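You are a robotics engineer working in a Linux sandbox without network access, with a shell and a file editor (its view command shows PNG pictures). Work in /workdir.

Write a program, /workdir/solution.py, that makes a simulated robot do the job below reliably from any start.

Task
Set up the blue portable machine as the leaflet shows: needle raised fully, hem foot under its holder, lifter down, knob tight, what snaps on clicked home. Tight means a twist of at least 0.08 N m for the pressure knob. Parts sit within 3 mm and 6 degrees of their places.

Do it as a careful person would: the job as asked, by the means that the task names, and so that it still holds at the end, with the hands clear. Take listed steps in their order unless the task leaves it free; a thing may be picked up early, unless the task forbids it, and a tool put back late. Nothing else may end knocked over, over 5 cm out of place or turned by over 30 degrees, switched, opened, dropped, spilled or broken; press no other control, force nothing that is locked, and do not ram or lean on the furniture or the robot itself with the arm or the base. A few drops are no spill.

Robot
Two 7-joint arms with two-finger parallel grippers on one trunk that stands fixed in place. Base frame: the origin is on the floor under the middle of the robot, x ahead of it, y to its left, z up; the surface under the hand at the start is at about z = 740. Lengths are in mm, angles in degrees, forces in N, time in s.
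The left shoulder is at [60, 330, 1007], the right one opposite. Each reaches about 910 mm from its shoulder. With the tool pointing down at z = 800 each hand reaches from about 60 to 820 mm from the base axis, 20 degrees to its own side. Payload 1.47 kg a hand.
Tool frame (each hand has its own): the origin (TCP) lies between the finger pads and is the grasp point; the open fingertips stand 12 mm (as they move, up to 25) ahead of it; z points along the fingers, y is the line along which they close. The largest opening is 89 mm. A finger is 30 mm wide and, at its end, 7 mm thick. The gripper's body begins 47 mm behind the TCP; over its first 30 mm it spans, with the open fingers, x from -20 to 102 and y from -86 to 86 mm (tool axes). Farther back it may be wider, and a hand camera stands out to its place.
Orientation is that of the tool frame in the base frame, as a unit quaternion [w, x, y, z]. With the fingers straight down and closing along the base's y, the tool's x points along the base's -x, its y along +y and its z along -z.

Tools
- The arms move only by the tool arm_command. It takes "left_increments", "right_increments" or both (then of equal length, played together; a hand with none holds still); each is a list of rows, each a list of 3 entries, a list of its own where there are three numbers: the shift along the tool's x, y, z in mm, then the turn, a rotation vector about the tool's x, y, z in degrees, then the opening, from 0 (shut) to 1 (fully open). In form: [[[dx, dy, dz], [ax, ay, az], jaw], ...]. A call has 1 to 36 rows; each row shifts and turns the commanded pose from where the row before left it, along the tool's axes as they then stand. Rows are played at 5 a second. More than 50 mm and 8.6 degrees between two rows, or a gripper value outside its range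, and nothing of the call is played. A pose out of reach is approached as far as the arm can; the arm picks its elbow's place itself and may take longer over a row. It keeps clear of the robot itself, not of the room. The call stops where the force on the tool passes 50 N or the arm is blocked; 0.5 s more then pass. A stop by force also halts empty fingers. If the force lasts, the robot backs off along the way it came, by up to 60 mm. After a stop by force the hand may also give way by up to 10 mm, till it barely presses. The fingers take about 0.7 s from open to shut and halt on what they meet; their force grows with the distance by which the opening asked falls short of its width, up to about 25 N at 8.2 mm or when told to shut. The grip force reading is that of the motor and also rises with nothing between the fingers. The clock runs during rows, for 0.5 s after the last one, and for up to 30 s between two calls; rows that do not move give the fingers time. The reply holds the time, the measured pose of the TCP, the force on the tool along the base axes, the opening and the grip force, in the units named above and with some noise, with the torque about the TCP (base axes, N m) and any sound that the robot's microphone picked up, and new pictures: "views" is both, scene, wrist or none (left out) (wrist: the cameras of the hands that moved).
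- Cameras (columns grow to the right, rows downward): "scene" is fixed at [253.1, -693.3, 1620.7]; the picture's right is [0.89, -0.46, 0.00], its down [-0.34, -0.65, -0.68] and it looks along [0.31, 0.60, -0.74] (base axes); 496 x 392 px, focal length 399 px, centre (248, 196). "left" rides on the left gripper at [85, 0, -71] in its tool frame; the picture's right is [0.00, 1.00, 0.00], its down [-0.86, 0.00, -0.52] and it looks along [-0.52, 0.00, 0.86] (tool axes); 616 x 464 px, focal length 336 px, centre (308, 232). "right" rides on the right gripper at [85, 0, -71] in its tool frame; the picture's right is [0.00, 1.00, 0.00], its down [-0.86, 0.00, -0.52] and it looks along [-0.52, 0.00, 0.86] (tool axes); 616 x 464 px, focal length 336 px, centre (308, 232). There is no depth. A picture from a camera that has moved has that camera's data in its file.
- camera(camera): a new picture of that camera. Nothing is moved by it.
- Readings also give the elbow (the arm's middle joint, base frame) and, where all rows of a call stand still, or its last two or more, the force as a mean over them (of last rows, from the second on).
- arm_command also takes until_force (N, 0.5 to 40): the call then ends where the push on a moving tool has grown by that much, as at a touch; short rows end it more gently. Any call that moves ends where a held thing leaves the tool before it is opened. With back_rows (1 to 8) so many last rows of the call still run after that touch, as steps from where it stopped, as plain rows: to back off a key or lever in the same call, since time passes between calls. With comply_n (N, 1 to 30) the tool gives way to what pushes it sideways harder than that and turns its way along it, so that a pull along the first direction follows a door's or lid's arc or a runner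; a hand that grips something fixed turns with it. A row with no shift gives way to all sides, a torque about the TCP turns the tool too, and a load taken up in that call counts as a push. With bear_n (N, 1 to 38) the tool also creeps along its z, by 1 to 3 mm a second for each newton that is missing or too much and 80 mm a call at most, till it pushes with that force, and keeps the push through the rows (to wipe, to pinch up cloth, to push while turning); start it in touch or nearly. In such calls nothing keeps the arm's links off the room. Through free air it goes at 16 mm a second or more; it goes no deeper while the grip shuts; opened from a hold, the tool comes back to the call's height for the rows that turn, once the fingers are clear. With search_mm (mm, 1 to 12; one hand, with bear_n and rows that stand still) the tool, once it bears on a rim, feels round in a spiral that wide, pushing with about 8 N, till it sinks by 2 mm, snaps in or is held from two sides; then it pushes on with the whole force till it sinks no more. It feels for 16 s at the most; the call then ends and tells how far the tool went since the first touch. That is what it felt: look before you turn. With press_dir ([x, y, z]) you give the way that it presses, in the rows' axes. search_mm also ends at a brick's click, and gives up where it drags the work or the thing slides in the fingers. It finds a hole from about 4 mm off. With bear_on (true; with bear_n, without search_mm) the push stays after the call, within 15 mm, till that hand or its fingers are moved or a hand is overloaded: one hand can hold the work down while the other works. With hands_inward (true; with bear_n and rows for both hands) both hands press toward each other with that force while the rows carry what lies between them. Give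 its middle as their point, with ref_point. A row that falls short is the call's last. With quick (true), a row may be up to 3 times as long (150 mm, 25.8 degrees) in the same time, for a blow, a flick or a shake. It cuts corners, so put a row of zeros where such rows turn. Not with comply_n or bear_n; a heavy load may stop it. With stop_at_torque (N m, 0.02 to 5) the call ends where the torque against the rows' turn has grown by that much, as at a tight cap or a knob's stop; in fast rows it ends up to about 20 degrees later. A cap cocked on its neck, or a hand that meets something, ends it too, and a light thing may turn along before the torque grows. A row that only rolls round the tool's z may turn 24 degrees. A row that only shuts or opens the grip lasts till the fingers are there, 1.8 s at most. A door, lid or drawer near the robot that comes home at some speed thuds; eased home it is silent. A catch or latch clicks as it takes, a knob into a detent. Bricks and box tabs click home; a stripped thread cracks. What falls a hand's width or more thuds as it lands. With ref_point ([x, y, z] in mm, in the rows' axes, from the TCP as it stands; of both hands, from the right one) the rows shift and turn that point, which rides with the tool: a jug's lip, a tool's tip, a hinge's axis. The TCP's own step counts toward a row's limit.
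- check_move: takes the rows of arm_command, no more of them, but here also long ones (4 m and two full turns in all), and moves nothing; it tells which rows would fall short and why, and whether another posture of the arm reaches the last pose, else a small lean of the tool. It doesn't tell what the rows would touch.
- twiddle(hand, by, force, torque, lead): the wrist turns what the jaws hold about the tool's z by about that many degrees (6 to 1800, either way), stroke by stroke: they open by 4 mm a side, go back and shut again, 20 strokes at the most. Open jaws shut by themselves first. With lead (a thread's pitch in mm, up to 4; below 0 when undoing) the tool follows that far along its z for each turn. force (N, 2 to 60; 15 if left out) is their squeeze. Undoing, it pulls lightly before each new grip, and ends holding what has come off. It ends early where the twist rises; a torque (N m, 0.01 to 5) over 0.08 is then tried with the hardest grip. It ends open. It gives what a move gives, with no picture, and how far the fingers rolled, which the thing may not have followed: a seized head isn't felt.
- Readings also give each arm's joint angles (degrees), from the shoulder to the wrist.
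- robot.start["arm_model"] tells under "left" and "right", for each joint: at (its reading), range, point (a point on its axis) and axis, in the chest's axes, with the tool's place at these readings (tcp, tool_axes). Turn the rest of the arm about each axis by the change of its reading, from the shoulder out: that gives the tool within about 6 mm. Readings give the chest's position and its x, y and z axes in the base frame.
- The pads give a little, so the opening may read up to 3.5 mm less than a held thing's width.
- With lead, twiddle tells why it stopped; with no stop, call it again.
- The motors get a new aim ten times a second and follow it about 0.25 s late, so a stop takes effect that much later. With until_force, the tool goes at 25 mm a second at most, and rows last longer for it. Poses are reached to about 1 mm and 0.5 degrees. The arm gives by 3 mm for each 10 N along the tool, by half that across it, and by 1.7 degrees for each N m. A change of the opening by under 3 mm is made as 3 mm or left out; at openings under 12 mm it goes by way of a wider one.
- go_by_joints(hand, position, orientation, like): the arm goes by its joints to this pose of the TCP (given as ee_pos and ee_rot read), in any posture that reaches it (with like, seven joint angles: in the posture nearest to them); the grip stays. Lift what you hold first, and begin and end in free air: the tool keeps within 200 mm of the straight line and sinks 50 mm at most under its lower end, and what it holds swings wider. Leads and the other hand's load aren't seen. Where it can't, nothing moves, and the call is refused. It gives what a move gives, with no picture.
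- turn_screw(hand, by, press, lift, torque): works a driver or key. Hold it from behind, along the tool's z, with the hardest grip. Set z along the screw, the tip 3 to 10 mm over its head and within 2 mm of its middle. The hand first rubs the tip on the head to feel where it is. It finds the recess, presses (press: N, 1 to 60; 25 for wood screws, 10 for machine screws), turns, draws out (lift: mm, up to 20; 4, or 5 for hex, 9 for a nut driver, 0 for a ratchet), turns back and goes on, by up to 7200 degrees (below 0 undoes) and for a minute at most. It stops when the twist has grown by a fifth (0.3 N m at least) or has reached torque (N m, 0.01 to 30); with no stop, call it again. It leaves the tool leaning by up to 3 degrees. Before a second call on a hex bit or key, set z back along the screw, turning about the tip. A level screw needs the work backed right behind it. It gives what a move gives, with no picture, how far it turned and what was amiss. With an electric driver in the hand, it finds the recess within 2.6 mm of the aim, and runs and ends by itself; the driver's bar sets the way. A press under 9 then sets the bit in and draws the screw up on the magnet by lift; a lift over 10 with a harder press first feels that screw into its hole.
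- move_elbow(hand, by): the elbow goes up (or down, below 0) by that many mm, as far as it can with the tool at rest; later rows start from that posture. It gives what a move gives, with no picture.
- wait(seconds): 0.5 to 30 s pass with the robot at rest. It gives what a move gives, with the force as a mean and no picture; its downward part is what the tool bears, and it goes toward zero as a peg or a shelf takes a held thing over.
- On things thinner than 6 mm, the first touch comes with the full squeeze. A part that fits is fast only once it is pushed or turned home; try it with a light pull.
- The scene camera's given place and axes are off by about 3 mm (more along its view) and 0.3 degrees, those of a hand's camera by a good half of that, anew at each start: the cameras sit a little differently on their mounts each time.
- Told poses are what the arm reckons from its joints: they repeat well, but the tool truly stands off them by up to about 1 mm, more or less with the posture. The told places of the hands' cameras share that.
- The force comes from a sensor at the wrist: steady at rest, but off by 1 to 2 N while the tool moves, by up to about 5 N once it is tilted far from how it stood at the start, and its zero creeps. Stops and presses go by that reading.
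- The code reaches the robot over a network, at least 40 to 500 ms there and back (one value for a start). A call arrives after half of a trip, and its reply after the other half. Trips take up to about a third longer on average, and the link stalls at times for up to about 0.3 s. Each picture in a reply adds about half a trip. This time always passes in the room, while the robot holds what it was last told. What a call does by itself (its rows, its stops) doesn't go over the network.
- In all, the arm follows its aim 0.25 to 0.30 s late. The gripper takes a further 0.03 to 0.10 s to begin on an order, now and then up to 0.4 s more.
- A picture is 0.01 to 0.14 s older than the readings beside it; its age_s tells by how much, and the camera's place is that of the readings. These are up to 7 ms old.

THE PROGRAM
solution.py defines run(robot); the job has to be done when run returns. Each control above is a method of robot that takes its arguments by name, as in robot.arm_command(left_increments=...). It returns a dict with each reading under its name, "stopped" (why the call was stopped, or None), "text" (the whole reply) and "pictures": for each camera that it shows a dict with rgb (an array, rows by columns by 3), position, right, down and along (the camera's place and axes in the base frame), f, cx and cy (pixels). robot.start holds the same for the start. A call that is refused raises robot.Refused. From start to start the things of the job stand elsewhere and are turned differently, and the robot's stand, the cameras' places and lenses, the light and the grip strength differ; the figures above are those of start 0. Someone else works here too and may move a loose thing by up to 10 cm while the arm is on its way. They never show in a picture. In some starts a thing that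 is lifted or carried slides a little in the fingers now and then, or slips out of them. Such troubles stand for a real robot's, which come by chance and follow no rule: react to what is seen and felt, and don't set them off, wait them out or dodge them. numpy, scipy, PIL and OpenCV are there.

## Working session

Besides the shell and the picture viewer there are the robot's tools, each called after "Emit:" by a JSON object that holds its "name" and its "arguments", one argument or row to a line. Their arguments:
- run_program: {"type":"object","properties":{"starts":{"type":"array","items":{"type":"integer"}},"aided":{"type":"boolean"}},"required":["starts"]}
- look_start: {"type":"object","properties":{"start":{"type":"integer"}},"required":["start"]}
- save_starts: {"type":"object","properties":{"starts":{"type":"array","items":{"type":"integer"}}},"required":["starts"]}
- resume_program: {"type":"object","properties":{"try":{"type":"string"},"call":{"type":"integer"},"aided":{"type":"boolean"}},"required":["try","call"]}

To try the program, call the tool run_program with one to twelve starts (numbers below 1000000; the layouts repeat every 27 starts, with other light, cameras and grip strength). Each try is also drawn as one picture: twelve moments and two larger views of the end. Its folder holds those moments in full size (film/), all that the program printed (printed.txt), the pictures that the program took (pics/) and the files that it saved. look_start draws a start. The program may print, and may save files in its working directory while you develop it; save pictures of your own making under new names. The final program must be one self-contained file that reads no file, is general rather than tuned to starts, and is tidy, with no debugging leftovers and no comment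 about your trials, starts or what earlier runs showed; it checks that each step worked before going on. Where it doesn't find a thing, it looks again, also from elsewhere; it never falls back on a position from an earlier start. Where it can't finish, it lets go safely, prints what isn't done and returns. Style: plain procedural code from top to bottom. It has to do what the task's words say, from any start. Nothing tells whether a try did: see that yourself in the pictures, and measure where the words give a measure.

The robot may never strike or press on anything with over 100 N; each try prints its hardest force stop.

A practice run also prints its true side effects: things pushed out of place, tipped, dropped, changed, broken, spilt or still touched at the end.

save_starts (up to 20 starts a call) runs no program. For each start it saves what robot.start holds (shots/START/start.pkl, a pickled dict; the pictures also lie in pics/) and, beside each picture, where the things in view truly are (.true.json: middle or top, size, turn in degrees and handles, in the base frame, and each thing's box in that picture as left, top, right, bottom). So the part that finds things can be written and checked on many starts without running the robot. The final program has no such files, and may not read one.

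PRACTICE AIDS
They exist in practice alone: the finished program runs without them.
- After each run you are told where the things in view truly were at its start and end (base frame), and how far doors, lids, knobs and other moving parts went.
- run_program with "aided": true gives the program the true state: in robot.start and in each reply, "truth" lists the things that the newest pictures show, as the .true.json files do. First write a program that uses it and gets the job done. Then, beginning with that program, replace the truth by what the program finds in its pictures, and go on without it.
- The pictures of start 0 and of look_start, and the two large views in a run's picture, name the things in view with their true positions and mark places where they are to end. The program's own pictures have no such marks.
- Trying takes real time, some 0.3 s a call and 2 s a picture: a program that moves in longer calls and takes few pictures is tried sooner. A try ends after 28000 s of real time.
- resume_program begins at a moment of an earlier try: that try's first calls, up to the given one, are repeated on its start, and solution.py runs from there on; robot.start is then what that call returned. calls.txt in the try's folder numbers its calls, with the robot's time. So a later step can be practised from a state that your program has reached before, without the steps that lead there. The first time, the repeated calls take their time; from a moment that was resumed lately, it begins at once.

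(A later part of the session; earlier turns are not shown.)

```bash
cd /workdir; cat src/c_edges.py src/d_move.py
```

```text
# ---------------------------------------------------------------- edge models in pictures

def project(pic, points):
    c = (np.asarray(points, float) - pic['T'][:3, 3]) @ pic['T'][:3, :3]
    return c[..., :2] / np.maximum(c[..., 2:], 1) * pic['f'] + pic['centre']


def on_level(pic, uv, z):
    """Where the rays through these pixels meet the level z."""
    uv = (np.asarray(uv, float) - pic['centre']) / pic['f']
    d = np.concatenate([uv, np.ones(uv.shape[:-1] + (1,))], -1) @ pic['T'][:3, :3].T
    return pic['T'][:3, 3] + d * ((z - pic['T'][2, 3]) / np.minimum(d[..., 2:], -1e-3))


def sample(image, uv, how=cv2.INTER_LINEAR):
    uv = np.asarray(uv, np.float32)
    n = uv.size // 2
    grid = np.resize(uv.reshape(-1, 2), (-(-n // 512) * 512, 2)).reshape(-1, 512, 2)
    out = cv2.remap(image, grid, None, how, borderMode=cv2.BORDER_REPLICATE)
    return out.reshape((-1,) + image.shape[2:])[:n].reshape(uv.shape[:-1] + image.shape[2:])


def inside(pic, uv, border=3):
    return np.all((uv > border) & (uv < np.array(pic['rgb'].shape[1::-1]) - 1 - border), -1)


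def arc(centre, r, n=36, start=0, end=360, u=X, v=Y):
    """Edge points on a circle; each row holds a point and the edge's direction there."""
    a = np.radians(start + (np.arange(n) + 0.5) * (end - start) / n)[:, None]
    return np.hstack([centre + r * (np.cos(a) * u + np.sin(a) * v), np.cos(a) * v - np.sin(a) * u])


def line(a, b, n=10):
    a, b = np.array(a, float), np.array(b, float)
    return np.hstack([a + (b - a) * (np.arange(n)[:, None] + 1) / (n + 1), np.tile(unit(b - a), (n, 1))])


def outline(corners, gap=3.0):
    ends = zip(corners, list(corners[1:]) + [corners[0]])
    return np.vstack([line(a, b, max(1, int(np.linalg.norm(np.subtract(a, b)) / gap))) for a, b in ends])


def rectangle(x0, x1, y0, y1, z, gap=3.0):
    return outline([(x0, y0, z), (x1, y0, z), (x1, y1, z), (x0, y1, z)], gap)


def placed(T, model):
    return np.hstack([at(T, model[:, :3]), model[:, 3:] @ T[:3, :3].T])


def across(pic, model):
    """Pixels of a model's points, and the picture's directions along and across the edge."""
    uv = project(pic, model[..., :3])
    along = project(pic, model[..., :3] + 0.1 * model[..., 3:]) - uv
    along /= np.linalg.norm(along, axis=-1, keepdims=True) + 1e-9
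    return uv, along, along[..., ::-1] * (-1, 1)


def nearest_edges(pic, model, reach):
    """For each model point the best edge within reach (pixels): its place, normal and strength."""
    uv, along, normal = across(pic, model)
    s = np.arange(-reach - 1, reach + 1.01, 0.25)
    grid = uv[:, None] + normal[:, None] * s[:, None]
    profile = sum(sample(pic['soft'], grid + k * along[:, None], cv2.INTER_CUBIC) for k in (-1, 0, 1)) / 3
    step = np.linalg.norm(profile[:, 4:] - profile[:, :-4], axis=2)
    s = s[2:-2]
    peak = (step[:, 1:-1] >= step[:, :-2]) & (step[:, 1:-1] >= step[:, 2:])
    score = peak * np.sqrt(step[:, 1:-1]) * np.exp(-0.5 * (s[1:-1] / reach) ** 2)
    rows, i = np.arange(len(uv)), score.argmax(1) + 1
    a, b, c = step[rows, i - 1], step[rows, i], step[rows, i + 1]
    offset = s[i] + np.clip(0.125 * (a - c) / np.minimum(a - 2 * b + c, -1e-6), -0.25, 0.25)
    shade = np.linalg.norm(profile[rows, i + 2], axis=1)
    return uv + normal * offset[:, None], normal, (score.max(1) > 0) * b / np.sqrt(shade + 30)


def fit_edges(pics, models, spread, reaches=(4, 2.5, 1.5), start=None):
    """Fit parameters, each expected within its spread of zero, so that models(x) lie on the pictures' edges.

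    Gives the parameters and the share of the visible model points that found their edge."""
    spread = np.array(spread, float)
    x = np.zeros(len(spread)) if start is None else np.array(start, float)
    for reach in reaches:
        found, visible = [], 0
        for pic, model in zip(pics, models(x)):
            uv, normal, strength = nearest_edges(pic, model, reach)
            seen = inside(pic, uv) & (sample(pic['hidden'], uv, cv2.INTER_NEAREST) == 0)
            found.append((uv, normal, seen & (strength > 0.35)))
            visible += seen.sum()

        def misses(x):
            return np.concatenate([np.sum((project(pic, model[ok, :3]) - uv[ok]) * normal[ok], 1)
                                   for pic, model, (uv, normal, ok) in zip(pics, models(x), found)])

        for _ in range(3):
            miss = misses(x)
            J = np.array([(misses(x + d * 0.01) - miss) / 0.01 for d in np.eye(len(x))]).T
            weight = 1 / (1 + (miss / max(0.4, reach / 4)) ** 2)
            x = x - np.linalg.solve(J.T * weight @ J + np.diag(spread ** -2.0), J.T @ (weight * miss) + x / spread ** 2)
    return x, np.sum(np.abs(misses(x)) < 0.8) / max(visible, 12)


# ---------------------------------------------------------------- moving

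def note(reply):
    for hand in HANDS:
        if hand + '_ee_pos' in reply:
            w, x, y, z = reply[hand + '_ee_rot']
            S[hand].update(T=pose(reply[hand + '_ee_pos'], Rotation.from_quat([x, y, z, w]).as_matrix()),
                           joints=np.array(reply[hand + '_joint angles'], float),
                           force=np.array(reply[hand + '_ft_force'], float),
                           torque=np.array(reply[hand + '_ft_torque'], float),
                           width=float(reply[hand + '_grip_width']))
    S['sounds'] += 'heard:' in reply['text']
    return reply


def here(hand):
    return S[hand]['T']


def other(hand):
    return HANDS[hand == 'left']


def play(hand, rows, **options):
    """Play rows of shift and turn with the opening that the hand was last told."""
    rows = [[list(map(float, r[:3])), list(map(float, r[3:])), float(S[hand]['jaw'] / WIDEST)] for r in rows]
    for k in range(0, len(rows), 36):
        reply = note(S['robot'].arm_command(**{hand + '_increments': rows[k:k + 36]}, **options))
        if reply['stopped']:
            break
    return reply


def glide(hand, *way, step=20.0, degrees=6.0, rest=0, **options):
    """Take the tool straight through these poses; step is the length of a row."""
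    rows, last = [], here(hand)
    for T in way:
        for P in between(last, T, step, degrees):
            D, last = inv(last) @ P, P
            rows.append(np.r_[D[:3, 3], rotvec(D[:3, :3])])
    return play(hand, rows + [np.zeros(6)] * rest, **options)


def go(hand, *way, **options):
    """Glide through free air."""
    reply = glide(hand, *way, **options)
    if reply['stopped']:
        raise Trouble(reply['stopped'])


def settle(hand, T):
    """Bring the tool to T within a few tenths of a millimetre."""
    for _ in range(2):
        D = inv(here(hand)) @ T
        if np.linalg.norm(D[:3, 3]) < 0.3 and np.linalg.norm(rotvec(D[:3, :3])) < 0.3:
            return
        go(hand, T, step=8, rest=1)


def feel(hand, T, force, step=3.0):
    """Glide to T or until something is touched; tells whether it was."""
    stopped = glide(hand, T, step=step, degrees=3, until_force=force)['stopped']
    if stopped and 'force on the tool' not in stopped:
        raise Trouble(stopped)
    return bool(stopped)


def bear(hand, direction, force, rows=6, **options):
    """Push along a direction with this force."""
    return play(hand, [np.zeros(6)] * rows, bear_n=force, press_dir=(direction @ here(hand)[:3, :3]).tolist(), **options)


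def lift(hand, by, step=12.0):
    go(hand, shifted(here(hand), by * Z), step=step)


def jaws(hand, width):
    S[hand]['jaw'] = min(width, WIDEST)
    play(hand, [np.zeros(6)] * 2)
    return S[hand]['width']


# ---------------------------------------------------------------- planning

def load_balls(hand):
    """What the hand holds, as balls in the tool's frame."""
    held = S[hand]['held']
    if not held:
        return []
    x, y, z = PARTS[held['kind']]['size']
    r = min(x, y, max(z / 2, 7))
    spread = [np.linspace(r - half, half - r, int(half / r + 0.9)) if half > r else [0] for half in (x, y, z / 2)]
    centres = at(inv(held['G']), [(a, b, c + z / 2) for a in spread[0] for b in spread[1] for c in spread[2]])
    return np.c_[centres, np.full(len(centres), r * 1.15)]


def clearances(hand, joints, blocks, width, load=()):
    """For rows of joint angles, the arm's balls and each one's distance from the blocks and from the other arm."""
    centres, radii = arm_balls(hand, joints, width, load)
    theirs, their_radii = arm_balls(other(hand), S[other(hand)]['joints'], S[other(hand)]['width'])
    away = np.linalg.norm(centres[:, :, None] - theirs[0, FINGERS::2], axis=-1) - their_radii[FINGERS::2]
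    return centres, np.minimum(gaps(centres, radii, blocks), away.min(2) - radii - 30)


def hand_room(way, width, blocks, fingers):
    """The least distance of the hand from the blocks at these poses; with fingers, of those too, leaving out the table."""
    balls = hand_balls(width)
    centres = np.array([at(T, balls[:, :3]) for T in way])
    room = gaps(centres[:, FINGERS:], balls[FINGERS:, 3], blocks).min()
    return min(room, 3 + gaps(centres[:, :FINGERS], balls[:FINGERS, 3], blocks[1:]).min()) if fingers else room


def best_posture(hand, way, blocks):
    """The posture at the first pose from which the arm best follows the others, and how awkward that is."""
    start = postures(hand, way[0])
    if not len(start):
        return None, np.inf
    cost = strain(hand, start) + 0.04 * np.abs(start - S[hand]['joints']).sum(1)
    cost += 3 * np.maximum(0, 10 - clearances(hand, start, blocks, 0)[1][:, -ARM:].min(1))
    keep = np.argsort(cost)[:90:2]
    start, joints, cost, worst = start[keep], start[keep], cost[keep], 0
    for T in [way[0]] + [P for A, B in zip(way, way[1:]) for P in between(A, B, 50, 20)]:
        joints, miss = follow(hand, joints, T)
        gap = clearances(hand, joints, blocks, 0)[1][:, -ARM:].min(1)
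        worst = np.maximum(worst, strain(hand, joints) + NEVER * ((miss > 1.5) | (gap < 0)) + 1.5 * np.maximum(0, 35 - gap))
    k = np.argmin(0.5 * cost + worst)
    return start[k], (0.5 * cost + worst)[k]


def choose(options, blocks, fingers=True):
    """The best of the options (each a dict with hand, way, width and cost) with its posture, or None if none will do."""
    for option in options:
        room = hand_room(option['way'], option['width'], blocks, fingers)
        option['cost'] += 5 * max(0, 15 - room) + NEVER * (room < 2) + NEVER * any(
            hand == option['hand'] and np.abs(T - option['way'][0]).max() < 8 and np.abs(T - option['way'][0])[:3, :3].max() < 0.1
            for hand, T in S['refused'])
    best = None
    for option in sorted(options, key=lambda option: option['cost']):
        if option['cost'] > (best['cost'] - 15 if best else NEVER):
            break
        joints, cost = best_posture(option['hand'], option['way'], blocks)
        if cost + option['cost'] < (best['cost'] if best else NEVER):
            best = dict(option, joints=joints, cost=cost + option['cost'])
    return best


def stepping_stones(hand, joints):
    """Postures above and behind this one."""
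    T, out = tool_pose(hand, joints), []
    inward = unit((SHOULDER[hand] - T[:3, 3]) * (1, 1, 0))
    for up, back in ((40, 0), (40, 90), (90, 0), (150, 60), (260, 60), (1120 - T[2, 3], 0), (1130 - T[2, 3], 170)):
        q = joints[None]
        for P in between(T, shifted(T, up * Z + back * inward), 40, 15):
            q, miss = follow(hand, q, P)
        if miss[0] < 2:
            out.append(q[0])
    return out


def find_route(hand, goal, barred):
    """Postures that lead to the goal with the arm clear all the way, without the barred legs."""
    blocks, width, load, now = obstacles(), S[hand]['width'], load_balls(hand), S[hand]['joints']
    ends, room = clearances(hand, np.array([now, goal]), blocks, width, load)

    def clear(a, b):
        if any(min(np.abs(np.r_[a, b] - leg).max(), np.abs(np.r_[b, a] - leg).max()) < 3 for leg in barred):
            return False
        joints = np.linspace(a, b, int(np.abs(b - a).max() / 2) + 3)
        p = links(hand, joints)['p']
        if np.linalg.norm(p - np.linspace(p[0], p[-1], len(p)), axis=1).max() > 160 or p[:, 2].min() < min(p[0, 2], p[-1, 2]) - 30:
            return False
        centres, gap = clearances(hand, joints, blocks, width, load)
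        need = np.min([room[k] - 3 + 0.08 * np.linalg.norm(centres - ends[k], axis=-1) for k in (0, 1)], 0)
        return bool(np.all(gap > np.minimum(need, 25)))

    if clear(now, goal):
        return [goal]
    rng, home = np.random.default_rng(len(barred)), S[hand]['home']
    trees = [[now]], [[goal]]
    hints = [stepping_stones(hand, q) + [home] for q in (now, goal)]
    for n in range(2000):
        near, far = trees[n % 2], trees[1 - n % 2]
        base = near[rng.integers(len(near))][-1]
        q = base + rng.normal(size=7) * rng.choice([2, 6, 20]) + rng.uniform(0, 0.3) ** 2 * 3 * (home - base)
        q = hints[n % 2].pop(0) if hints[n % 2] else q
        path = min(near, key=lambda path: np.linalg.norm(path[-1] - q))
        if strain(hand, q[None])[0] < NEVER and clear(path[-1], q):
            near.append(path + [q])
            for rest in sorted(far, key=lambda path: np.linalg.norm(path[-1] - q))[:2]:
                if clear(q, rest[-1]):
                    stones, route = (near[-1] + rest[::-1])[::1 - 2 * (n % 2)], []
                    while len(stones) > 1:
                        stones = stones[next(k for k in range(len(stones) - 1, 0, -1) if k == 1 or clear(stones[0], stones[k])):]
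                        route.append(stones[0])
                    return route
    raise Trouble('no clear way for the %s arm' % hand)


def travel(hand, goal):
    """Go by the joints to a posture; tells whether the robot would."""
    barred = []
    while len(barred) < 3:
        for joints in find_route(hand, goal, barred):
            T = tool_pose(hand, joints)
            x, y, z, w = Rotation.from_matrix(T[:3, :3]).as_quat()
            try:
                reply = note(S['robot'].go_by_joints(hand=hand, position=T[:3, 3].tolist(), orientation=[w, x, y, z], like=joints.tolist()))
            except S['robot'].Refused:
                barred.append(np.r_[S[hand]['joints'], joints])
                break
            if reply['stopped']:
                raise Trouble(reply['stopped'])
        else:
            return True
    S['refused'].append((hand, tool_pose(hand, goal)))
    return False


def park(hand):
    if np.abs(S[hand]['joints'] - S[hand]['home']).max() > 8 and not travel(hand, S[hand]['home']):
        raise Trouble('the %s arm does not get back to its rest' % hand)


def begin_at(options, what, fingers=True, but=None):
    """Go to the first pose of the best option that the robot will go to, and give that option."""
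    for _ in range(6):
        plan = choose([dict(option) for option in options], obstacles(but), fingers)
        if plan is None:
            break
        park(other(plan['hand']))
        if travel(plan['hand'], plan['joints']):
            return plan
    raise Trouble('no arm reaches ' + what)
```

```bash
cd /workdir; cat src/e_world.py src/f_camera.py src/g_parts.py
```

```text
# ---------------------------------------------------------------- the machine and the room
# The machine's frame has its origin on the table under the middle of the bobbin pit, x to the back, y to the left.

BED, TOP = 62.0, 237.0
STUD, WINDER = vec(56.4, 3.5, 238.8), vec(50.5, -221, 238.5)
SOCKETS = {'left': vec(56.6, -118.5, 247), 'right': vec(56.6, -172.7, 247)}
WHEEL, LIFTER = vec(55, -285, 186), vec(64, -62, 150)
BODY = [(19, 92.5, -40, 39, 120, TOP), (19, 92.5, -256, 39, 163, TOP), (8, 92.5, -262, -173, 0, 163), (24, 86, -290, -256, 155, 217),
        (-33, 97, -262, 43, 0, BED), (-41, 105, -270, 103, 0, 15), (5, 64, -75, -49, 143, 157), (42, 64, -8, 12, 70, 120)]
LEAFLET = pose((182, 0, 0), turn(Y, 35)), (0, 150, 118, 560, 0, 310)

TOP_LINES = np.vstack([line((x, -225, TOP), (x, 15, TOP), 40) for x in (18.8, 92.3)])
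STUD_EDGES = arc(STUD, 8.8, 30)
WINDER_EDGES = arc(WINDER, 8.15, 28)
SOCKET_EDGES = {side: np.vstack([arc(p, 9, 30), arc(p, 3, 14)]) for side, p in SOCKETS.items()}
RECESS_EDGES = rectangle(-24.6, 24.6, -36.8, 36.8, BED, 2.5)
RING_EDGES = np.vstack([arc(vec(0, 0, 44.3), r, 44) for r in (20.7, 16.8)])
PLATE_EDGES = np.vstack([rectangle(26.4, 76, -32, 32, BED), rectangle(43.2, 45.2, -3.5, 3.5, BED, 1.2)]
                        + [rectangle(33.8, 61.2, s * 4.7, s * 7.05, BED, 2) for s in (1, -1)])


def obstacles(but=None):
    """The room as blocks, the table with its trays first."""
    M = S['machine']
    if M is None:
        return [block(np.eye(4), 250, 1500, -1500, 1500, 0, 1020), block(np.eye(4), -500, 1500, 560, 900, 0, 2000)]
    room = [(-400, 800, -900, 900, -200, 10), (-900, 800, 565, 900, 0, 1500), (400, 800, -900, 900, 0, 1500)]
    studs = [(x - 9, x + 9, y - 9, y + 9, TOP, z) for (x, y, _), z in zip([STUD, WINDER, *SOCKETS.values()], (254, 256, 247, 247))]
    blocks = [block(M, *b) for b in room + BODY + studs] + [block(M @ LEAFLET[0], *LEAFLET[1])]
    things = [(t['kind'], t['T']) for t in S['things'] if t is not but] + [(kind, M @ T) for kind, T in S['fitted']]
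    for kind, T in things:
        x, y, z = PARTS[kind]['size']
        blocks.append(block(T, -x, x, -y, y, 0, z))
    return blocks

# ---------------------------------------------------------------- the hand cameras

MOUNT = pose((85, 0, -70.8), np.array([[0, 1, 0], [-0.856, 0, -0.517], [-0.517, 0, 0.856]]).T)
OPEN_FINGERS = np.vstack([line(np.multiply(a, (1, s, 1)), np.multiply(b, (1, s, 1)), n) for s in (1, -1) for a, b, n in (
    ((-11.2, 44.35, 10.95), (11.2, 44.35, 10.95), 14), ((-14.15, 44.35, 7), (-14.15, 44.35, -22), 20),
    ((14.72, 52.28, 8.8), (14.72, 52.28, -1.2), 8), ((14.12, 46.85, 12.16), (14.12, 51.78, 12.16), 8),
    ((14.72, 53.2, -8), (14.72, 53.2, -23), 10))])


def veil(pic, corners):
    """Mark the outline of these points as hiding what lies behind."""
    hull = cv2.convexHull(np.clip(project(pic, corners), -9999, 9999).round().astype(np.int32))
    cv2.fillConvexPoly(pic['hidden'], hull, 1)
    cv2.polylines(pic['hidden'], [hull], True, 1, 5)


def corners_of(x0, x1, y0, y1, z0, z1):
    return np.array([(x, y, z) for x in (x0, x1) for y in (y0, y1) for z in (z0, z1)], float)


def colour_cast(pic):
    """How far the camera's tones are off, judged by the wooden table."""
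    tones = pic['tone'][::4, ::4].reshape(-1, 3)
    wood = (np.abs(tones[:, 0] - 0.3) < 0.22) & (np.abs(tones[:, 1] + 0.45) < 0.25)
    return np.median(tones[wood], 0) - vec(0.27, -0.37, 0) if wood.mean() > 0.05 else np.zeros(3)


def develop(raw, mount, cast, width):
    """A picture with its camera's true pose, the tool's pose, its tones and a mask of the fingers."""
    axes = Rotation.from_matrix(np.array([raw['right'], raw['down'], raw['along']]).T).as_matrix()
    told = pose(raw['position'], axes)
    rgb = np.ascontiguousarray(raw['rgb'][..., :3], np.uint8)
    pic = dict(rgb=rgb, soft=cv2.GaussianBlur(rgb.astype(np.float32), (0, 0), 0.7), f=raw['f'],
               centre=vec(raw['cx'], raw['cy']) - 0.5, T=told @ nudge(mount), tool=told @ inv(MOUNT),
               hidden=np.zeros(rgb.shape[:2], np.uint8))
    r, g, b = np.moveaxis(pic['soft'] + 4, -1, 0)
    pic['tone'] = (np.log(np.dstack([r / g, b / g, (r + g + b) / 335])) - cast).astype(np.float32)
    w, tip = width / 2, tip_depth(width)
    for side in (1, -1):
        for y0, y1, z0, z1 in ((w, w + 8, tip - 40, tip), (w + 2, w + 11, tip - 40, tip - 14), (w - 2, w + 60, tip - 62, tip - 38)):
            veil(pic, at(pic['tool'], corners_of(-15.5, 15.5, side * y0, side * y1, z0, z1)))
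    return pic


def look(hand):
    play(hand, [np.zeros(6)])
    return develop(S['robot'].camera(camera=hand)['pictures'][hand], S[hand]['mount'], S[hand]['cast'], S[hand]['width'])


def edge_support(pic, models, blur=1.0):
    """For each of many placed models, how much of it lies on edges of the picture (0 to 1)."""
    image = np.log(cv2.GaussianBlur(pic['soft'], (0, 0), blur) + 20)
    uv, along, normal = across(pic, models)
    cross = np.linalg.norm(sample(image, uv + blur * normal) - sample(image, uv - blur * normal), axis=-1)
    length = np.linalg.norm(sample(image, uv + blur * along) - sample(image, uv - blur * along), axis=-1)
    return np.mean(np.tanh(np.maximum(cross - length, 0) / 0.2) * inside(pic, uv), -1)


def mount_error(pic):
    """How the camera truly sits on the hand, from the outline of the open fingers; None if they are not clear."""
    pic = dict(pic, T=MOUNT, hidden=0 * pic['hidden'])

    def fingers(x):
        return placed(MOUNT @ inv(MOUNT @ nudge(x)), OPEN_FINGERS)

    grid = [vec(a, b, c, 0, 0, 0) for a in range(-4, 5) for b in range(-4, 5) for c in range(-6, 7, 2)]
    first = grid[np.argmax(edge_support(pic, np.array([fingers(x) for x in grid]), 1.5))]
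    x, share = fit_edges([pic], lambda x: [fingers(x)], [2, 2, 3, 0.17, 0.17, 0.17], start=first)
    return x if share > 0.85 else None



# ---------------------------------------------------------------- what the parts look like
# Each part's frame lies on its underside, turned as the machine's frame when the part is in its place.
# edges: what shows from above; level: the height of the main ones; drums: (radius, from, to) of round bodies;
# patches: points on and around the part with the colours that they may have; size: half length, half width, height;
# stands: the heights over the table at which the part may stand in its tray.

COLOURS = dict(white=(0.07, -0.13, 0.65, 0.17, 0.17, 0.55), pale=(0.09, -0.15, 0.5, 0.17, 0.19, 0.6),
               grey=(0.05, -0.09, -0.25, 0.13, 0.15, 0.65), dark=(0.08, -0.14, -0.8, 0.22, 0.22, 0.9),
               dim=(0, -0.1, -1.2, 0.8, 0.8, 1.7), metal=(0.08, -0.12, 0.4, 0.25, 0.28, 1.1),
               green=(-0.6, -0.58, -0.5, 0.35, 0.3, 0.8), mint=(-0.36, -0.15, -0.3, 0.28, 0.15, 1.1),
               blue=(-0.27, 0.14, 0.0, 0.24, 0.16, 1.0), wood=(0.3, -0.41, -0.3, 0.16, 0.18, 1.0),
               red=(1.1, -0.1, -0.5, 0.6, 0.4, 1.3), yellow=(0.3, -1.3, -0.3, 0.3, 0.65, 1.3))


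def ring(r, z):
    return arc(vec(0, 0, z), r, int(12 + 2.4 * r))


def round_part(rims, drums, patches, tray, stands=(4,)):
    size = np.max(drums, 0)[[0, 0, 2]]
    patches = [(ring(r, z), colour) for r, z, colour in patches] + [(ring(size[0] + 6, 0), tray + ' wood')]
    return dict(edges=np.vstack([ring(*rim) for rim in rims]), level=rims[0][1], drums=drums, patches=patches,
                size=size, stands=stands, yaws=[0])


def flat_part(edges, level, patches, size, stands, yaws):
    return dict(edges=np.vstack(edges), level=level, drums=[], patches=patches, size=vec(*size), stands=stands, yaws=yaws)


RIB = -22.9
FOOT_OUTLINE = [(17.6, 7.2), (0, 7.3), (-5.2, 7), (-10.1, 5.5), (-12.5, 3.8), (-12.4, 0.4), (-17.6, 0.3), (-17.7, -3.7),
                (-11, -3.8), (-3.4, -4.5), (-1.2, -7.3), (17.6, -7.3)]
PARTS = {
    'case': round_part([(16.15, 13), (12.25, 13)], [(16.15, 0, 13)], [(14, 13, 'dark')], 'mint'),
    'bobbin': round_part([(10.3, 11.5), (2.85, 11.5)], [(10.3, 0, 11.5)], [(6.8, 11.5, 'white'), (0.6, 11.5, 'dim')], 'mint'),
    'knob': round_part([(11, 16), (12.85, 13.8)], [(12.85, 0, 13.8), (11, 0, 16)], [(8, 16, 'metal'), (1, 16, 'metal')], 'mint'),
    'post': round_part([(7.9, 13), (2.55, 74.3)], [(7.9, 10, 13), (2.9, 0, 74)],
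                       [(5.5, 13, 'pale'), (0.5, 45, 'pale'), (0.5, 70, 'pale')], 'grey', (7,)),
    'felt': round_part([(14.9, 5), (3.3, 5)], [(14.9, 0, 5)], [(10, 5, 'green')], 'grey', (12, 4)),
    'reel': round_part([(15, 42), (4.3, 42)], [(15, 0, 42)], [(12, 42, 'white'), (7, 42, 'white')], 'grey'),
    'cap': round_part([(15.6, 4), (6.9, 14), (3, 14)], [(15.6, 0, 4), (6.9, 0, 14)], [(12, 4, 'dark'), (5, 14, 'dark')], 'grey'),
    'foot': flat_part(
        [outline([(x, y, 1.2) for x, y in FOOT_OUTLINE], 1.2), line((19, -7, 2.6), (19, 7, 2.6), 12), rectangle(-3.2, -1.1, -4.2, 2.6, 1.2, 1)], 1.2,
        [(rectangle(2, 15, -4, 5, 2), 'metal'), (line((-5, -2, 2), (-15, -1.5, 2)), 'metal')]
        + [(line(a, b), 'mint wood') for a, b in (((-18, 12, 0), (22, 12, 0)), ((-18, -12, 0), (22, -12, 0)), ((24, -9, 2), (24, 9, 2)))],
        (19, 7.5, 5), (16, 4), range(0, 360, 8)),
    'cover': flat_part(
        [rectangle(-24.3, 24.3, -36.5, 36.5, z) for z in (3, 0)] + [rectangle(-12.6, 12.6, RIB - 2.6, RIB + 2.6, 12, 2)], 3,
        [(rectangle(-19, 19, -12, 31, 3), 'grey'), (rectangle(-20, 20, -33, -14, 3), 'grey')]
        + [(side, 'mint wood') for side in np.array_split(rectangle(-30, 30, -42, 42, 2), 4)],
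        (24.3, 36.5, 12), (0,), range(0, 180, 6)),
    'extension': flat_part(
        [line((-64.4, -28.3, 49.3), (64.4, -28.3, 49.3), 36), line((-45.4, 28.3, 49.3), (45.4, 28.3, 49.3), 26)]
        + [line((x, -28.3, 49.3), (x, 9.3, 49.3), 12) for x in (-64.4, 64.4)]
        + [arc(vec(x, 9.3, 49.3), 19, 9, a, a + 90) for x, a in ((45.4, 0), (-45.4, 90))], 49.3,
        [(rectangle(-55, 55, -20, 18, 50, 8), 'white'), (rectangle(-30, 30, -5, 5, 50, 8), 'white'),
         (rectangle(-80, 80, -44, 44, 25, 8), 'mint wood')],
        (65, 28.5, 50), (0,), range(0, 180, 4)),
}
ROUND = [kind for kind in PARTS if PARTS[kind]['drums']]
```

```bash
cd /workdir; cat src/h_find.py; cat dev.py; cat dv.py
```

```text
# ---------------------------------------------------------------- finding things

def likeness(tones, colours):
    """How well tones (red and blue over green, and brightness, as logarithms) match any of the named colours, 0 to 1."""
    ranges = [np.reshape(COLOURS[colour], (2, 3)) for colour in colours.split()]
    return np.max([np.exp(-np.sum(((tones - middle) / spread) ** 4, -1)) for middle, spread in ranges], 0)


def shows(pic, points):
    uv = project(pic, points)
    return inside(pic, uv) & (sample(pic['hidden'], uv, cv2.INTER_NEAREST) == 0)


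def coloured(pic, points, colour):
    """The share of those points in view that have the colour."""
    seen = shows(pic, points)
    return np.sum(likeness(sample(pic['tone'], project(pic, points)), colour) * seen) / max(seen.sum(), 0.3 * len(seen))


def colour_match(pic, shape, T):
    return np.prod([min(1.0, 0.1 + 1.4 * coloured(pic, at(T, p[:, :3]), colour)) for p, colour in shape['patches']])


def edges_seen(shape, T, pic):
    """The edges of a thing at pose T that the thing itself does not hide from the camera."""
    model = shape['edges']
    p = model[:, :3]
    sight = at(inv(T), pic['T'][:3, 3]) - p
    seen = np.ones(len(p), bool)
    if not p[:, 2].all():
        wall = np.sum(np.cross(model[:, 3:], Z) * sight, 1) > 0
        seen = np.where(p[:, 2] == 0, wall, ~wall | (p[:, 2] != shape['level']))
    for r, low, high in shape['drums']:
        for z in np.linspace(low, high, 4 + int(high - low) // 3):
            s = (z - p[:, 2]) / sight[:, 2]
            seen &= (s < 1e-3) | (np.linalg.norm(p[:, :2] + s[:, None] * sight[:, :2], axis=1) > r + 0.2)
    return model[seen]


def fit_part(pics, shape, T, spread, reaches=(4, 2.5, 1.5)):
    """The pose near T that fits the pictures, and how well; spread is in the part's axes, mm and degrees."""
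    models = [edges_seen(shape, T, pic) for pic in pics]
    x, share = fit_edges(pics, lambda x: [placed(T @ nudge(x), m) for m in models], spread, reaches)
    return T @ nudge(x), share


def spots(pic, edges, z, yaws, centre, half):
    """The level poses (at height z, within half of centre) at which most of these edges lie on the picture's."""
    cell = max(0.5, np.linalg.norm(vec(*centre[:2], z) - pic['T'][:3, 3]) / pic['f'], np.abs(edges[:, :2]).max() / 45)
    n = int(np.linalg.norm(edges[:, :2], axis=1).max() / cell) + 3
    k = np.arange(-int(half / cell) - n, int(half / cell) + n + 1) * cell
    grid = np.stack(np.broadcast_arrays(centre[0] + k[:, None], centre[1] + k[None, :], z), -1)
    image = np.log(cv2.GaussianBlur(sample(pic['soft'], project(pic, grid)), (0, 0), 0.8) + 20)
    gx, gy = np.gradient(image, axis=(0, 1))
    weight = cv2.erode(shows(pic, grid).astype(np.uint8), np.ones((3, 3), np.uint8)) / (np.sum(gx ** 2 + gy ** 2, -1) + 0.004)
    field = [(f * weight).astype(np.float32) for f in (np.sum(gy ** 2 - gx ** 2, -1), -2 * np.sum(gx * gy, -1))]
    best, turned = np.full(weight.shape, -1.0), np.zeros(weight.shape)
    for yaw in yaws:
        e = placed(flat(0, 0, 0, yaw), edges)
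        kernels = np.zeros((2, 2 * n + 1, 2 * n + 1), np.float32)
        i, j = (np.round(e[:, :2] / cell).astype(int) + n).T
        for kernel, value in zip(kernels, (e[:, 3] ** 2 - e[:, 4] ** 2, 2 * e[:, 3] * e[:, 4])):
            np.add.at(kernel, (i, j), value / len(e))
        score = sum(cv2.filter2D(f, -1, kernel, borderType=cv2.BORDER_CONSTANT) for f, kernel in zip(field, kernels))
        turned[score > best] = yaw
        best = np.maximum(best, score)
    i, j = np.nonzero((best >= cv2.dilate(best, np.ones((7, 7), np.uint8))) & (best > 0.12))
    return [flat(*grid[i[m], j[m]], turned[i[m], j[m]]) for m in np.argsort(-best[i, j])[:80]]


def flips(kind):
    return (0, 180) if kind in ('cover', 'extension') else (0,)


def candidates(pic, kind, centre, half):
    """Where a part of this kind may stand in the picture, as pairs of score and pose."""
    shape, out = PARTS[kind], []
    main = shape['edges'][np.abs(shape['edges'][:, 2] - shape['level']) < 1.9]
    lean = 8 if kind == 'cover' else 0.1
    places = spots(pic, main, TABLE + shape['stands'][0] + shape['level'], shape['yaws'], centre, half)
    places = [P @ flat(0, 0, -shape['level'], yaw) for P in places for yaw in flips(kind)]
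    for T in [T for T in places if colour_match(pic, shape, T) > 0.2][:8]:
        T, share = fit_part([pic], shape, T, (3, 3, 5, lean, lean, 0.01 if kind in ROUND else 5), (5, 3, 2, 1.5))
        support = edge_support(pic, placed(T, edges_seen(shape, T, pic)))
        out.append((np.sqrt(support * share) * colour_match(pic, shape, T) * (0.8 if kind == 'knob' else 1), T))
    return out


def radius(kind):
    return PARTS[kind]['size'][:2].max()


def apart(A, B):
    return np.linalg.norm(A[:2, 3] - B[:2, 3])


def thread(pic, kind, T):
    """How red and how yellow the side of a bobbin or reel is, where it faces the camera."""
    r, _, height = PARTS[kind]['size']
    toward = np.degrees(np.arctan2(*(pic['T'][:2, 3] - T[:2, 3])[::-1]))
    points = np.vstack([arc(T[:3, 3] + k * height * Z, r - 1.2, 9, toward - 45, toward + 45)[:, :3] for k in (0.15, 0.3, 0.45)])
    return {colour: coloured(pic, points, colour) for colour in ('red', 'yellow')}


def in_the_open(pic):
    """The picture with the machine and the leaflet masked."""
    pic = dict(pic, hidden=pic['hidden'].copy())
    for T, box in [(np.eye(4), box) for box in BODY] + [LEAFLET]:
        corners = at(S['machine'] @ T, corners_of(*box))
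        edges = np.vstack([np.linspace(a, b, 30) for a in corners for b in corners])
        front = edges[at(inv(pic['T']), edges)[:, 2] > 15]
        if len(front):
            veil(pic, front)
    return pic


def notice(pic, kinds, centre, half):
    """Bring the list of loose things up to date with the round ones and these kinds around the centre; gives those seen."""
    pic, kinds, found, kept = in_the_open(pic), sorted({*kinds, *ROUND}), [], []
    seen = [(score, kind, T) for kind in kinds for score, T in candidates(pic, kind, centre, half)]
    for score, kind, T in sorted(seen, key=lambda c: -c[0]):
        if score > 0.42 and all(apart(T, t['T']) > 0.7 * max(radius(kind), radius(t['kind'])) for t in found):
            found.append(dict(kind=kind, T=T, score=score, **thread(pic, kind, T)))
    for old in S['things']:
        same = [t for t in found if t['kind'] == old['kind'] and apart(t['T'], old['T']) < 12]
        for t in same:
            t.update(red=max(t['red'], old['red']), yellow=max(t['yellow'], old['yellow']))
        near = np.linalg.norm(old['T'][:3, 3] - pic['T'][:3, 3]) < 260 and np.abs(old['T'][:2, 3] - centre[:2]).max() < half
        gone = near and old['kind'] in kinds and shows(pic, at(old['T'], PARTS[old['kind']]['edges'][:, :3])).mean() > 0.8
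        if not same and not gone:
            kept.append(old)
    S['things'] = found + kept
    return found


def locate(pics, kind, T):
    """The exact pose of a loose part near T, from pictures taken close by, and how well it fits."""
    shape, pics = PARTS[kind], [in_the_open(pic) for pic in pics]
    twist = 0.01 if kind in ROUND else 4
    if kind == 'cover':
        sight = (T[:3, 3] - pics[0]['T'][:3, 3]) / (T[2, 3] - pics[0]['T'][2, 3])
        level = [flat(*T[:3, 3] + sight * (TABLE + z - T[2, 3]), yaw_of(T)) for z in (0, 6, 12)]
        guesses = level + [level[1] @ nudge(vec(0, 0, 2, a, b, 0)) for a, b in ((12, 0), (-12, 0), (0, 16), (0, -16))]
        fits = [fit_part(pics, shape, G @ flat(0, 0, 0, yaw), (4, 4, 6, 10, 10, 4), (8, 5, 3, 1.5)) for G in guesses for yaw in (0, 180)]
        T, share = max(fits, key=lambda fit: fit[1])
        if T[2, 2] < np.cos(np.radians(3)) or T[2, 3] > TABLE + 3:
            return T, share
    T, share = fit_part(pics, shape, flat(*T[:3, 3], yaw_of(T)), (3, 3, 5, 0.01, 0.01, twist), (7, 4, 2.5, 1.5))
    around = arc(vec(*T[:2, 3], TABLE), radius(kind) + 8, 40)[:, :3]
    on_table = max(coloured(pic, around, 'wood') for pic in pics) > 0.7
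    z = TABLE + min([0] if on_table else shape['stands'], key=lambda z: abs(TABLE + z - T[2, 3]))
    if abs(z - T[2, 3]) > 6:
        return T, share
    return fit_part(pics, shape, flat(*T[:2, 3], z, yaw_of(T)), (3, 3, 0.01, 0.01, 0.01, twist))


def machine_in(pic):
    """The middle of the largest blue patch, and the machine's pose if its top shows whole; None for what is not seen."""
    mask = cv2.morphologyEx((likeness(pic['tone'], 'blue') > 0.4).astype(np.uint8), cv2.MORPH_OPEN, np.ones((5, 5), np.uint8))
    count, labels, stats, _ = cv2.connectedComponentsWithStats(mask)
    large = [k for k in range(1, count) if stats[k, 4] > 1500]
    if not large:
        return None, None
    points = on_level(pic, np.argwhere(np.isin(labels, large))[::7, ::-1], TABLE + TOP)[:, :2]
    (x, y), (a, b), yaw = cv2.minAreaRect(points.astype(np.float32))
    if not 255 < max(a, b) < 330:
        return vec(x, y), None
    M = flat(x, y, TABLE, (yaw + 90 * (a > b) + 90) % 180 - 90) @ flat(min(a, b) / 2 - 92.3, 108, 0)
    edges = np.vstack([TOP_LINES, STUD_EDGES, WINDER_EDGES, *SOCKET_EDGES.values()])
    guesses = [M @ flat(dx, dy, 0, dyaw) for dx in range(-9, 10, 3) for dy in range(-15, 16, 3) for dyaw in (-2, 0, 2)]
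    M = guesses[np.argmax(edge_support(pic, np.array([placed(G, edges) for G in guesses]), 2.0))]
    x, share = fit_edges([pic], lambda x: [placed(M @ flat(*x), edges)], (4, 4, 0.01, 2), (6, 4, 2.5, 1.5))
    return points.mean(0), M @ flat(*x) if share > 0.45 else None

# ---- development only
np.set_printoptions(precision=2, suppress=True, linewidth=160)
_note = note
NCALL = [-1]
def note(reply):
    r = _note(reply)
    NCALL[0] += 1
    extra = [l for l in reply['text'].split('\n') if not l.startswith(('left_', 'right_', 'left joints', 'right joints', 'clock', 'chest', 'It is shown', 'truth'))]
    h = S.get('h', 'left')
    if S.get('verbose', 1) and NCALL[0]:
        print('  #%d t%.0f %s' % (NCALL[0], reply['clock'], h[0]), S[h]['T'][:3, 3], 'F', S[h]['force'], 'T', np.r_[S[h]['torque'], S[h]['torque'] @ S[h]['T'][:3, 2]], 'w', S[h]['width'], ' | '.join(extra)[:400])
    return r
_play = play
def play(hand, rows, **o):
    S['h'] = hand
    return _play(hand, rows, **o)
_travel = travel
def travel(hand, goal):
    S['h'] = hand
    return _travel(hand, goal)
def start(robot):
    S.update(robot=robot, sounds=0, top=18)
    for h in HANDS:
        S[h] = dict(load=[])
    note(robot.start)
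    for h in HANDS:
        S[h]['jaw'] = WIDEST if S[h]['width'] > 80 else S[h]['width']
_look = look
def look(h):
    p = _look(h); NCALL[0] += 1
    S['npic'] = p['n'] = S.get('npic', -1) + 1
    print('  #%d P%d picture %s w %.1f' % (NCALL[0], p['n'], h, S[h]['width']))
    return p
def calibrate(h):
    S[h]['mount'] = np.zeros(6)
    S[h]['mount'] = mount_error(tlook(h))
    print('mount', h, S[h]['mount'].tolist())
def truth(r):
    for t in r.get('truth') or []:
        if 'now' in t: print('   truth', t['name'], t['now'], t['centre'])
        S.setdefault('truth', {})[t['name']] = t
    if r.get('truth'):
        import json; json.dump(r['truth'], open('truth_%d.json' % S['npic'], 'w'))
def tlook(h):
    play(h, [np.zeros(6)])
    r = S['robot'].camera(camera=h); NCALL[0] += 1
    S['npic'] = S.get('npic', -1) + 1
    print('  #%d P%d picture %s w %.1f' % (NCALL[0], S['npic'], h, S[h]['width']))
    truth(r)
    return develop(r['pictures'][h], S[h]['mount'], S[h]['width'])
def setmount():
    S['left']['mount'] = vec(1.8, 0.04, -0.17, -0.025, 0.083, -0.035); S['right']['mount'] = vec(2.25, -0.80, -2.97, 0.016, 0.1, 0.107)
    for h in HANDS: print('mount', h, S[h]['mount'].tolist())
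def view_pose(target, dist, R):
    T = pose((0, 0, 0), R) @ MOUNT
    return pose(np.array(target, float) - T[:3, 2] * dist - T[:3, 3], R)
"""offline helpers"""
import json,glob,pickle,os,sys
import numpy as np,cv2
from geo import tile
def source(names=None):
    fs=sorted(glob.glob('/workdir/src/[a-y]_*.py'))
    return ''.join(open(f).read() for f in fs)
exec(compile(source(),'src','exec'))
def raw(f):
    f=f.replace('.png','').replace('.json','')
    d=json.load(open(f+'.json'));d['rgb']=cv2.imread(f+'.png')[:,:,::-1].copy();return d
def rawn(run,n,h='*'):
    return raw(glob.glob(f'/workdir/runs/{run:03d}_*/pics/{n:03d}_{h}.png')[0])
def simple(d,x=np.zeros(6)):
    u,s,vt=np.linalg.svd(np.array([d['right'],d['down'],d['along']]).T)
    return dict(rgb=d['rgb'],T=pose(d['position'],u@vt)@nudge(x),f=d['f'],centre=vec(d['cx']-.5,d['cy']-.5),soft=cv2.GaussianBlur(d['rgb'].astype(np.float32),(0,0),0.7),hidden=np.zeros(d['rgb'].shape[:2],np.uint8))
def show(pic,models=(),ctr=None,r=50,s=6,gain=1.2,text=None):
    if isinstance(models,np.ndarray): models=[models]
    uvs=[project(pic,m[...,:3].reshape(-1,3)) for m in models]
    if r is None:
        o=np.zeros(2);size=(int(616*s),int(464*s))
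    else:
        if ctr is None: ctr=(uvs[0].max(0)+uvs[0].min(0))/2
        o=np.round(ctr)-r;size=(int(2*r*s),int(2*r*s))
    im=cv2.warpAffine(pic['rgb'][:,:,::-1],np.array([[s,0,-o[0]*s],[0,s,-o[1]*s]],float),size,flags=cv2.INTER_CUBIC)
    im=np.clip(255*(im/255.*gain)**0.8,0,255).astype(np.uint8)
    for uv,col in zip(uvs,[(0,255,0),(255,0,255),(0,255,255),(255,255,0),(0,0,255)]*9):
        for p in np.clip((uv-o)*s,-9999,9999): cv2.circle(im,(int(round(p[0]*8)),int(round(p[1]*8))),8,col,-1,cv2.LINE_AA,3)
    if text: cv2.putText(im,str(text),(3,14),0,0.5,(0,255,255),1)
    return im
np.set_printoptions(precision=2,suppress=True,linewidth=160)
def rdir(run):
    if isinstance(run,str) and '.' in run: a,b=run.split('.'); return '/workdir/runs/%03d_start%d'%(int(a),int(b))
    return glob.glob('/workdir/runs/%03d_*'%int(run))[0]
def picfiles(run): return sorted([f for f in glob.glob(rdir(run)+'/pics/*.png') if not os.path.basename(f).startswith('000_')],key=lambda f:int(os.path.basename(f).split('_')[0]))
def printed(run): return open(rdir(run)+'/printed.txt').read()
def mounts(run):
    import re
    return {h:np.array(eval(v)) for h,v in re.findall(r'mount (\w+) (\[.*\])',printed(run))}
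def pic(run,k):
    """k-th picture of a run, developed as the program would"""
    import re
    f=picfiles(run)[k];h='left' if 'left' in os.path.basename(f) else 'right'
    w=[float(v) for v in re.findall(r'picture \w+ w (\S+)',printed(run))]
    p=develop(raw(f),mounts(run).get(h,np.zeros(6)),cast(run,h),w[k] if k<len(w) else 88.7);p['hand']=h;p['width']=w[k] if k<len(w) else 88.7
    return p

def truthof(run,k=None):
    """all things seen (latest) up to picture k"""
    T={}
    for f in sorted(glob.glob(rdir(run)+'/truth_*.json'),key=lambda f:int(f.split('_')[-1][:-5])):
        for t in json.load(open(f)):
            if not any(np.allclose(t['centre'],u['centre'],atol=2) for u in T.get(t['name'],[])): T.setdefault(t['name'],[]).append(t)
    return T
def machine_truth(run):
    import re
    return flat(*eval(re.search(r'machine (\[.*\])',printed(run)).group(1)))

import functools
@functools.lru_cache(None)
def cast(run,h):
    import re
    m=re.search(r'cast %s (\[.*\])'%h,printed(run))
    if m: return np.array(eval(m.group(1)))
    f=[f for f in picfiles(run) if h in os.path.basename(f)][0]
    return colour_cast(develop(raw(f),np.zeros(6),np.zeros(3),88.7))
NAMES={'bobbin case':'case','wound bobbin':'bobbin','unwound bobbin':'bobbin','pressure knob':'knob','spool post':'post','spool felt':'felt','cotton reel':'reel','spool cap':'cap','rolled hem foot':'foot','hook cover':'cover','bed extension':'extension'}
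```

View /workdir/start0/pics/000_scene.png

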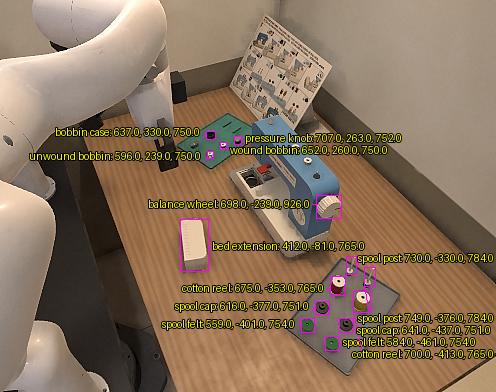

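```bash
cd /workdir; cat xlib.py; cat x2.py; cat x3.py; ls runs; cat mm.py
```

```text
def best_heading(h, p, G):
    return min(range(-60, 61, 15), key=lambda a: best_posture(h, [flat(*p, a) @ G])[1] + 0.2 * abs(a))
def pick(h, kind, p, hold=None):
    sh = ROUND[kind]; w, z, lean = hold or sh['hold']; G = grip_on(w, z, lean); p = vec(*p)
    a = best_heading(h, p, G)
    T = flat(*p, a) @ G
    jaws(h, 89)
    up = sh['body'][-1][2] - z + 20
    reach(h, shifted(T, (up + 10) * Z + T[:3, 1] * 40), T)
    a1 = look(h)
    go(h, shifted(T, up * Z))
    a2 = look(h)
    q, share = fit_round([a1, a2], sh, p, (3, 3, 3))
    print(kind, p, q, share, 'heading', a)
    T = flat(*q, a) @ G
    jaws(h, w + 14)
    go(h, shifted(T, 6 * Z)); go(h, T, step=3, rest=1); settle(h, T)
    jaws(h, 0)
    G = inv(flat(*q, a)) @ here(h)
    go(h, shifted(here(h), 25 * Z), step=5); go(h, shifted(here(h), 40 * Z))
    look(h)
    return G, w
def place(h, G, w, p, target, tp, entry, depth, force, heading=0, hover=12):
    """p: seat; entry: height above the seat at which it first meets the target"""
    p = vec(*p)
    T = flat(*p, heading) @ G
    side = shifted(T, (entry + hover) * Z + T[:3, 1] * 38)
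    reach(h, shifted(side, 25 * Z - 15 * X), T)
    go(h, side)
    a1 = look(h)
    q, share = fit_round([a1], target, vec(*tp), (3, 3, 0.3), (8, 4, 2.5, 1.5))
    print('target', tp, q, share)
    T = shifted(T, q - tp)
    go(h, shifted(T, (entry + hover) * Z)); look(h)
    go(h, shifted(T, (entry + 2) * Z), rest=1); settle(h, shifted(T, (entry + 2) * Z))
    print('seat', T[:3, 3])
    glide(h, shifted(T, -depth * Z), step=3, until_force=4)
    n = S['sounds']
    for k in range(12):
        if S[h]['force'][2] > force or S['sounds'] > n or not force: break
        glide(h, shifted(here(h), -1.5 * Z), rest=2)
    if force: glide(h, shifted(here(h), 0.3 * S[h]['force'][2] * Z), rest=2)
    jaws(h, w + 6)
    go(h, shifted(here(h), (entry + 15) * Z - 0 * X), step=8)
    jaws(h, 89)
    look(h)
def run(robot):
    start(robot); setmount()
    S['machine'] = flat(643, 36, 740); S['top'] = 80
    h = 'left'
    q = vec(698.34, 39.43, 978.74); G = grip_on(26, 3, 27); a0 = -25
    z = 983.5
    def row(A, B, w):
        D = inv(A) @ B
        return [D[:3, 3].tolist(), rotvec(D[:3, :3]).tolist(), w / WIDEST]
    S[h]['jaw'] = 34; jaws(h, 34)
    for k in range(30):
        z -= 0.2
        T = flat(q[0], q[1], z, a0 + 45) @ G
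        a = yaw_of(here(h) @ inv(G))
        go(h, *[flat(q[0], q[1], z, b) @ G for b in np.linspace(a, a0 + 45, 13)[1:]], degrees=8.5)
        jaws(h, 0)
        H = here(h)
        r = glide(h, *[swung(H, q, Z, -a) for a in np.arange(7.5, 91, 7.5)], degrees=8.5, stop_at_torque=0.1)
        print('turned', wrap(yaw_of(here(h)) - yaw_of(H)), S[h]['torque'] @ here(h)[:3, 2])
        if r['stopped']:
            for n in range(4):
                glide(h, swung(here(h), q, Z, -2), rest=3); print('yaw', yaw_of(here(h)), S[h]['torque'] @ here(h)[:3, 2])
        jaws(h, 34)
        if r['stopped']: break
    go(h, shifted(here(h), 40 * Z)); jaws(h, 89); tlook(h)
    reach(h, rest_pose(h))
    h = 'right'
    hub = vec(698, -249, 926)
    def wp(L, back=0):
        R = aim(0, L, 90)
        if R[1, 0] > 0: R = aim(0, L, -90)
        return pose(hub - R[:, 2] * (13 + back), R)
    reach(h, wp(5, 60), wp(5), wp(45), wp(85))
    tlook(h); go(h, wp(5)); settle(h, wp(5)); jaws(h, 0); tlook(h)
    for L in (30, 55, 70, 80, 90, 100):
        H = here(h); L0 = np.degrees(np.arctan2(H[0, 2], -H[2, 2]))
        go(h, *[wp(a) for a in np.linspace(L0, L, 8)[1:]], rest=1); tlook(h)
    jaws(h, 89); go(h, wp(100, 60)); tlook(h)
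    go(h, wp(100, 100))
    reach(h, rest_pose(h))
    h = 'left'
    for head, lean, d in ((0, 100, 150), (-50, 100, 150), (-85, 110, 150)):
        try: reach(h, view_pose((690, 36, 815), d + 25, aim(head, lean))); tlook(h)
        except Trouble as e: print(e)
    print('\n' * 2000)
def see(h, target, dist, lean=31, heads=(0,)):
    Ts = [view_pose(target, dist, aim(a, lean)) for a in heads]
    T = min(Ts, key=lambda T: best_posture(h, [T])[1])
    try:
        reach(h, T); tlook(h)
    except Trouble as e: print('skip', e)
def run(robot):
    start(robot); S['verbose'] = 0
    for h in HANDS:
        reach(h, rest_pose(h)); calibrate(h)
    h = 'left'
    see(h, (590, 30, 740), 500)
    t = S['truth']
    o = vec(*t['balance wheel']['centre']) - (55, -275, 186) if 'balance wheel' in t else vec(*t['foot lifter']['centre']) - (18, -62, 150)
    print('machine', o.tolist())
    M = S['machine'] = flat(*o)
    see(h, at(M, (130, -60, 0)), 470, 40, (0, -20))
    see(h, at(M, (-190, -20, 0)), 340)
    see(h, at(M, (-40, 270, 0)), 340)
    f = t['rolled hem foot']
    see(h, f['centre'], 150, 31, (f['yaw'] + 90,))
    see(h, f['centre'], 150, 55, (f['yaw'] + 90,))
    for name in ('hook cover', 'bed extension'):
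        if name not in t: print('missing', name); continue
        c = vec(*t[name]['centre'])
        print(name, t[name])
        if name == 'bed extension' and c[1] < -100:
            reach(h, rest_pose(h)); h = 'right'
        far = c[0] > o[0] + 120
        see(h, c, 400 if far else 190, 31, (0, -20, 20))
        see(h, c, 400 if far else 190, 48, (0, -20, 20))
    if h == 'left': reach(h, rest_pose(h))
    see('right', at(M, (0, -390, 0)), 360)
    see('right', at(M, (120, -260, 0)), 460, 40)
    print('\n' * 2000)
002_start1
003_start0
004_start0
005_start0
006_start0
007_start0
008_start0
009_start0
010_start0
011_start0
012_start0
013_start1
013_start13
013_start14
013_start15
013_start17
013_start2
013_start3
013_start5
013_start8
013_start9
"""python3 mm.py run cols n... : central crops of a run's pictures"""
from dv import *
run=sys.argv[1];cols=int(sys.argv[2]);ims=[]
full=os.environ.get('FULL')
for n in sys.argv[3:]:
    p=pic(run,int(n))
    ims.append(show(p,r=None,s=float(full),text=n,gain=1.1) if full else show(p,ctr=(308,float(os.environ.get('V',290))),r=int(os.environ.get('R',115)),s=float(os.environ.get('S',1.7)),text=n,gain=1.1))
tile(ims,cols,'tmp/m.png')
```

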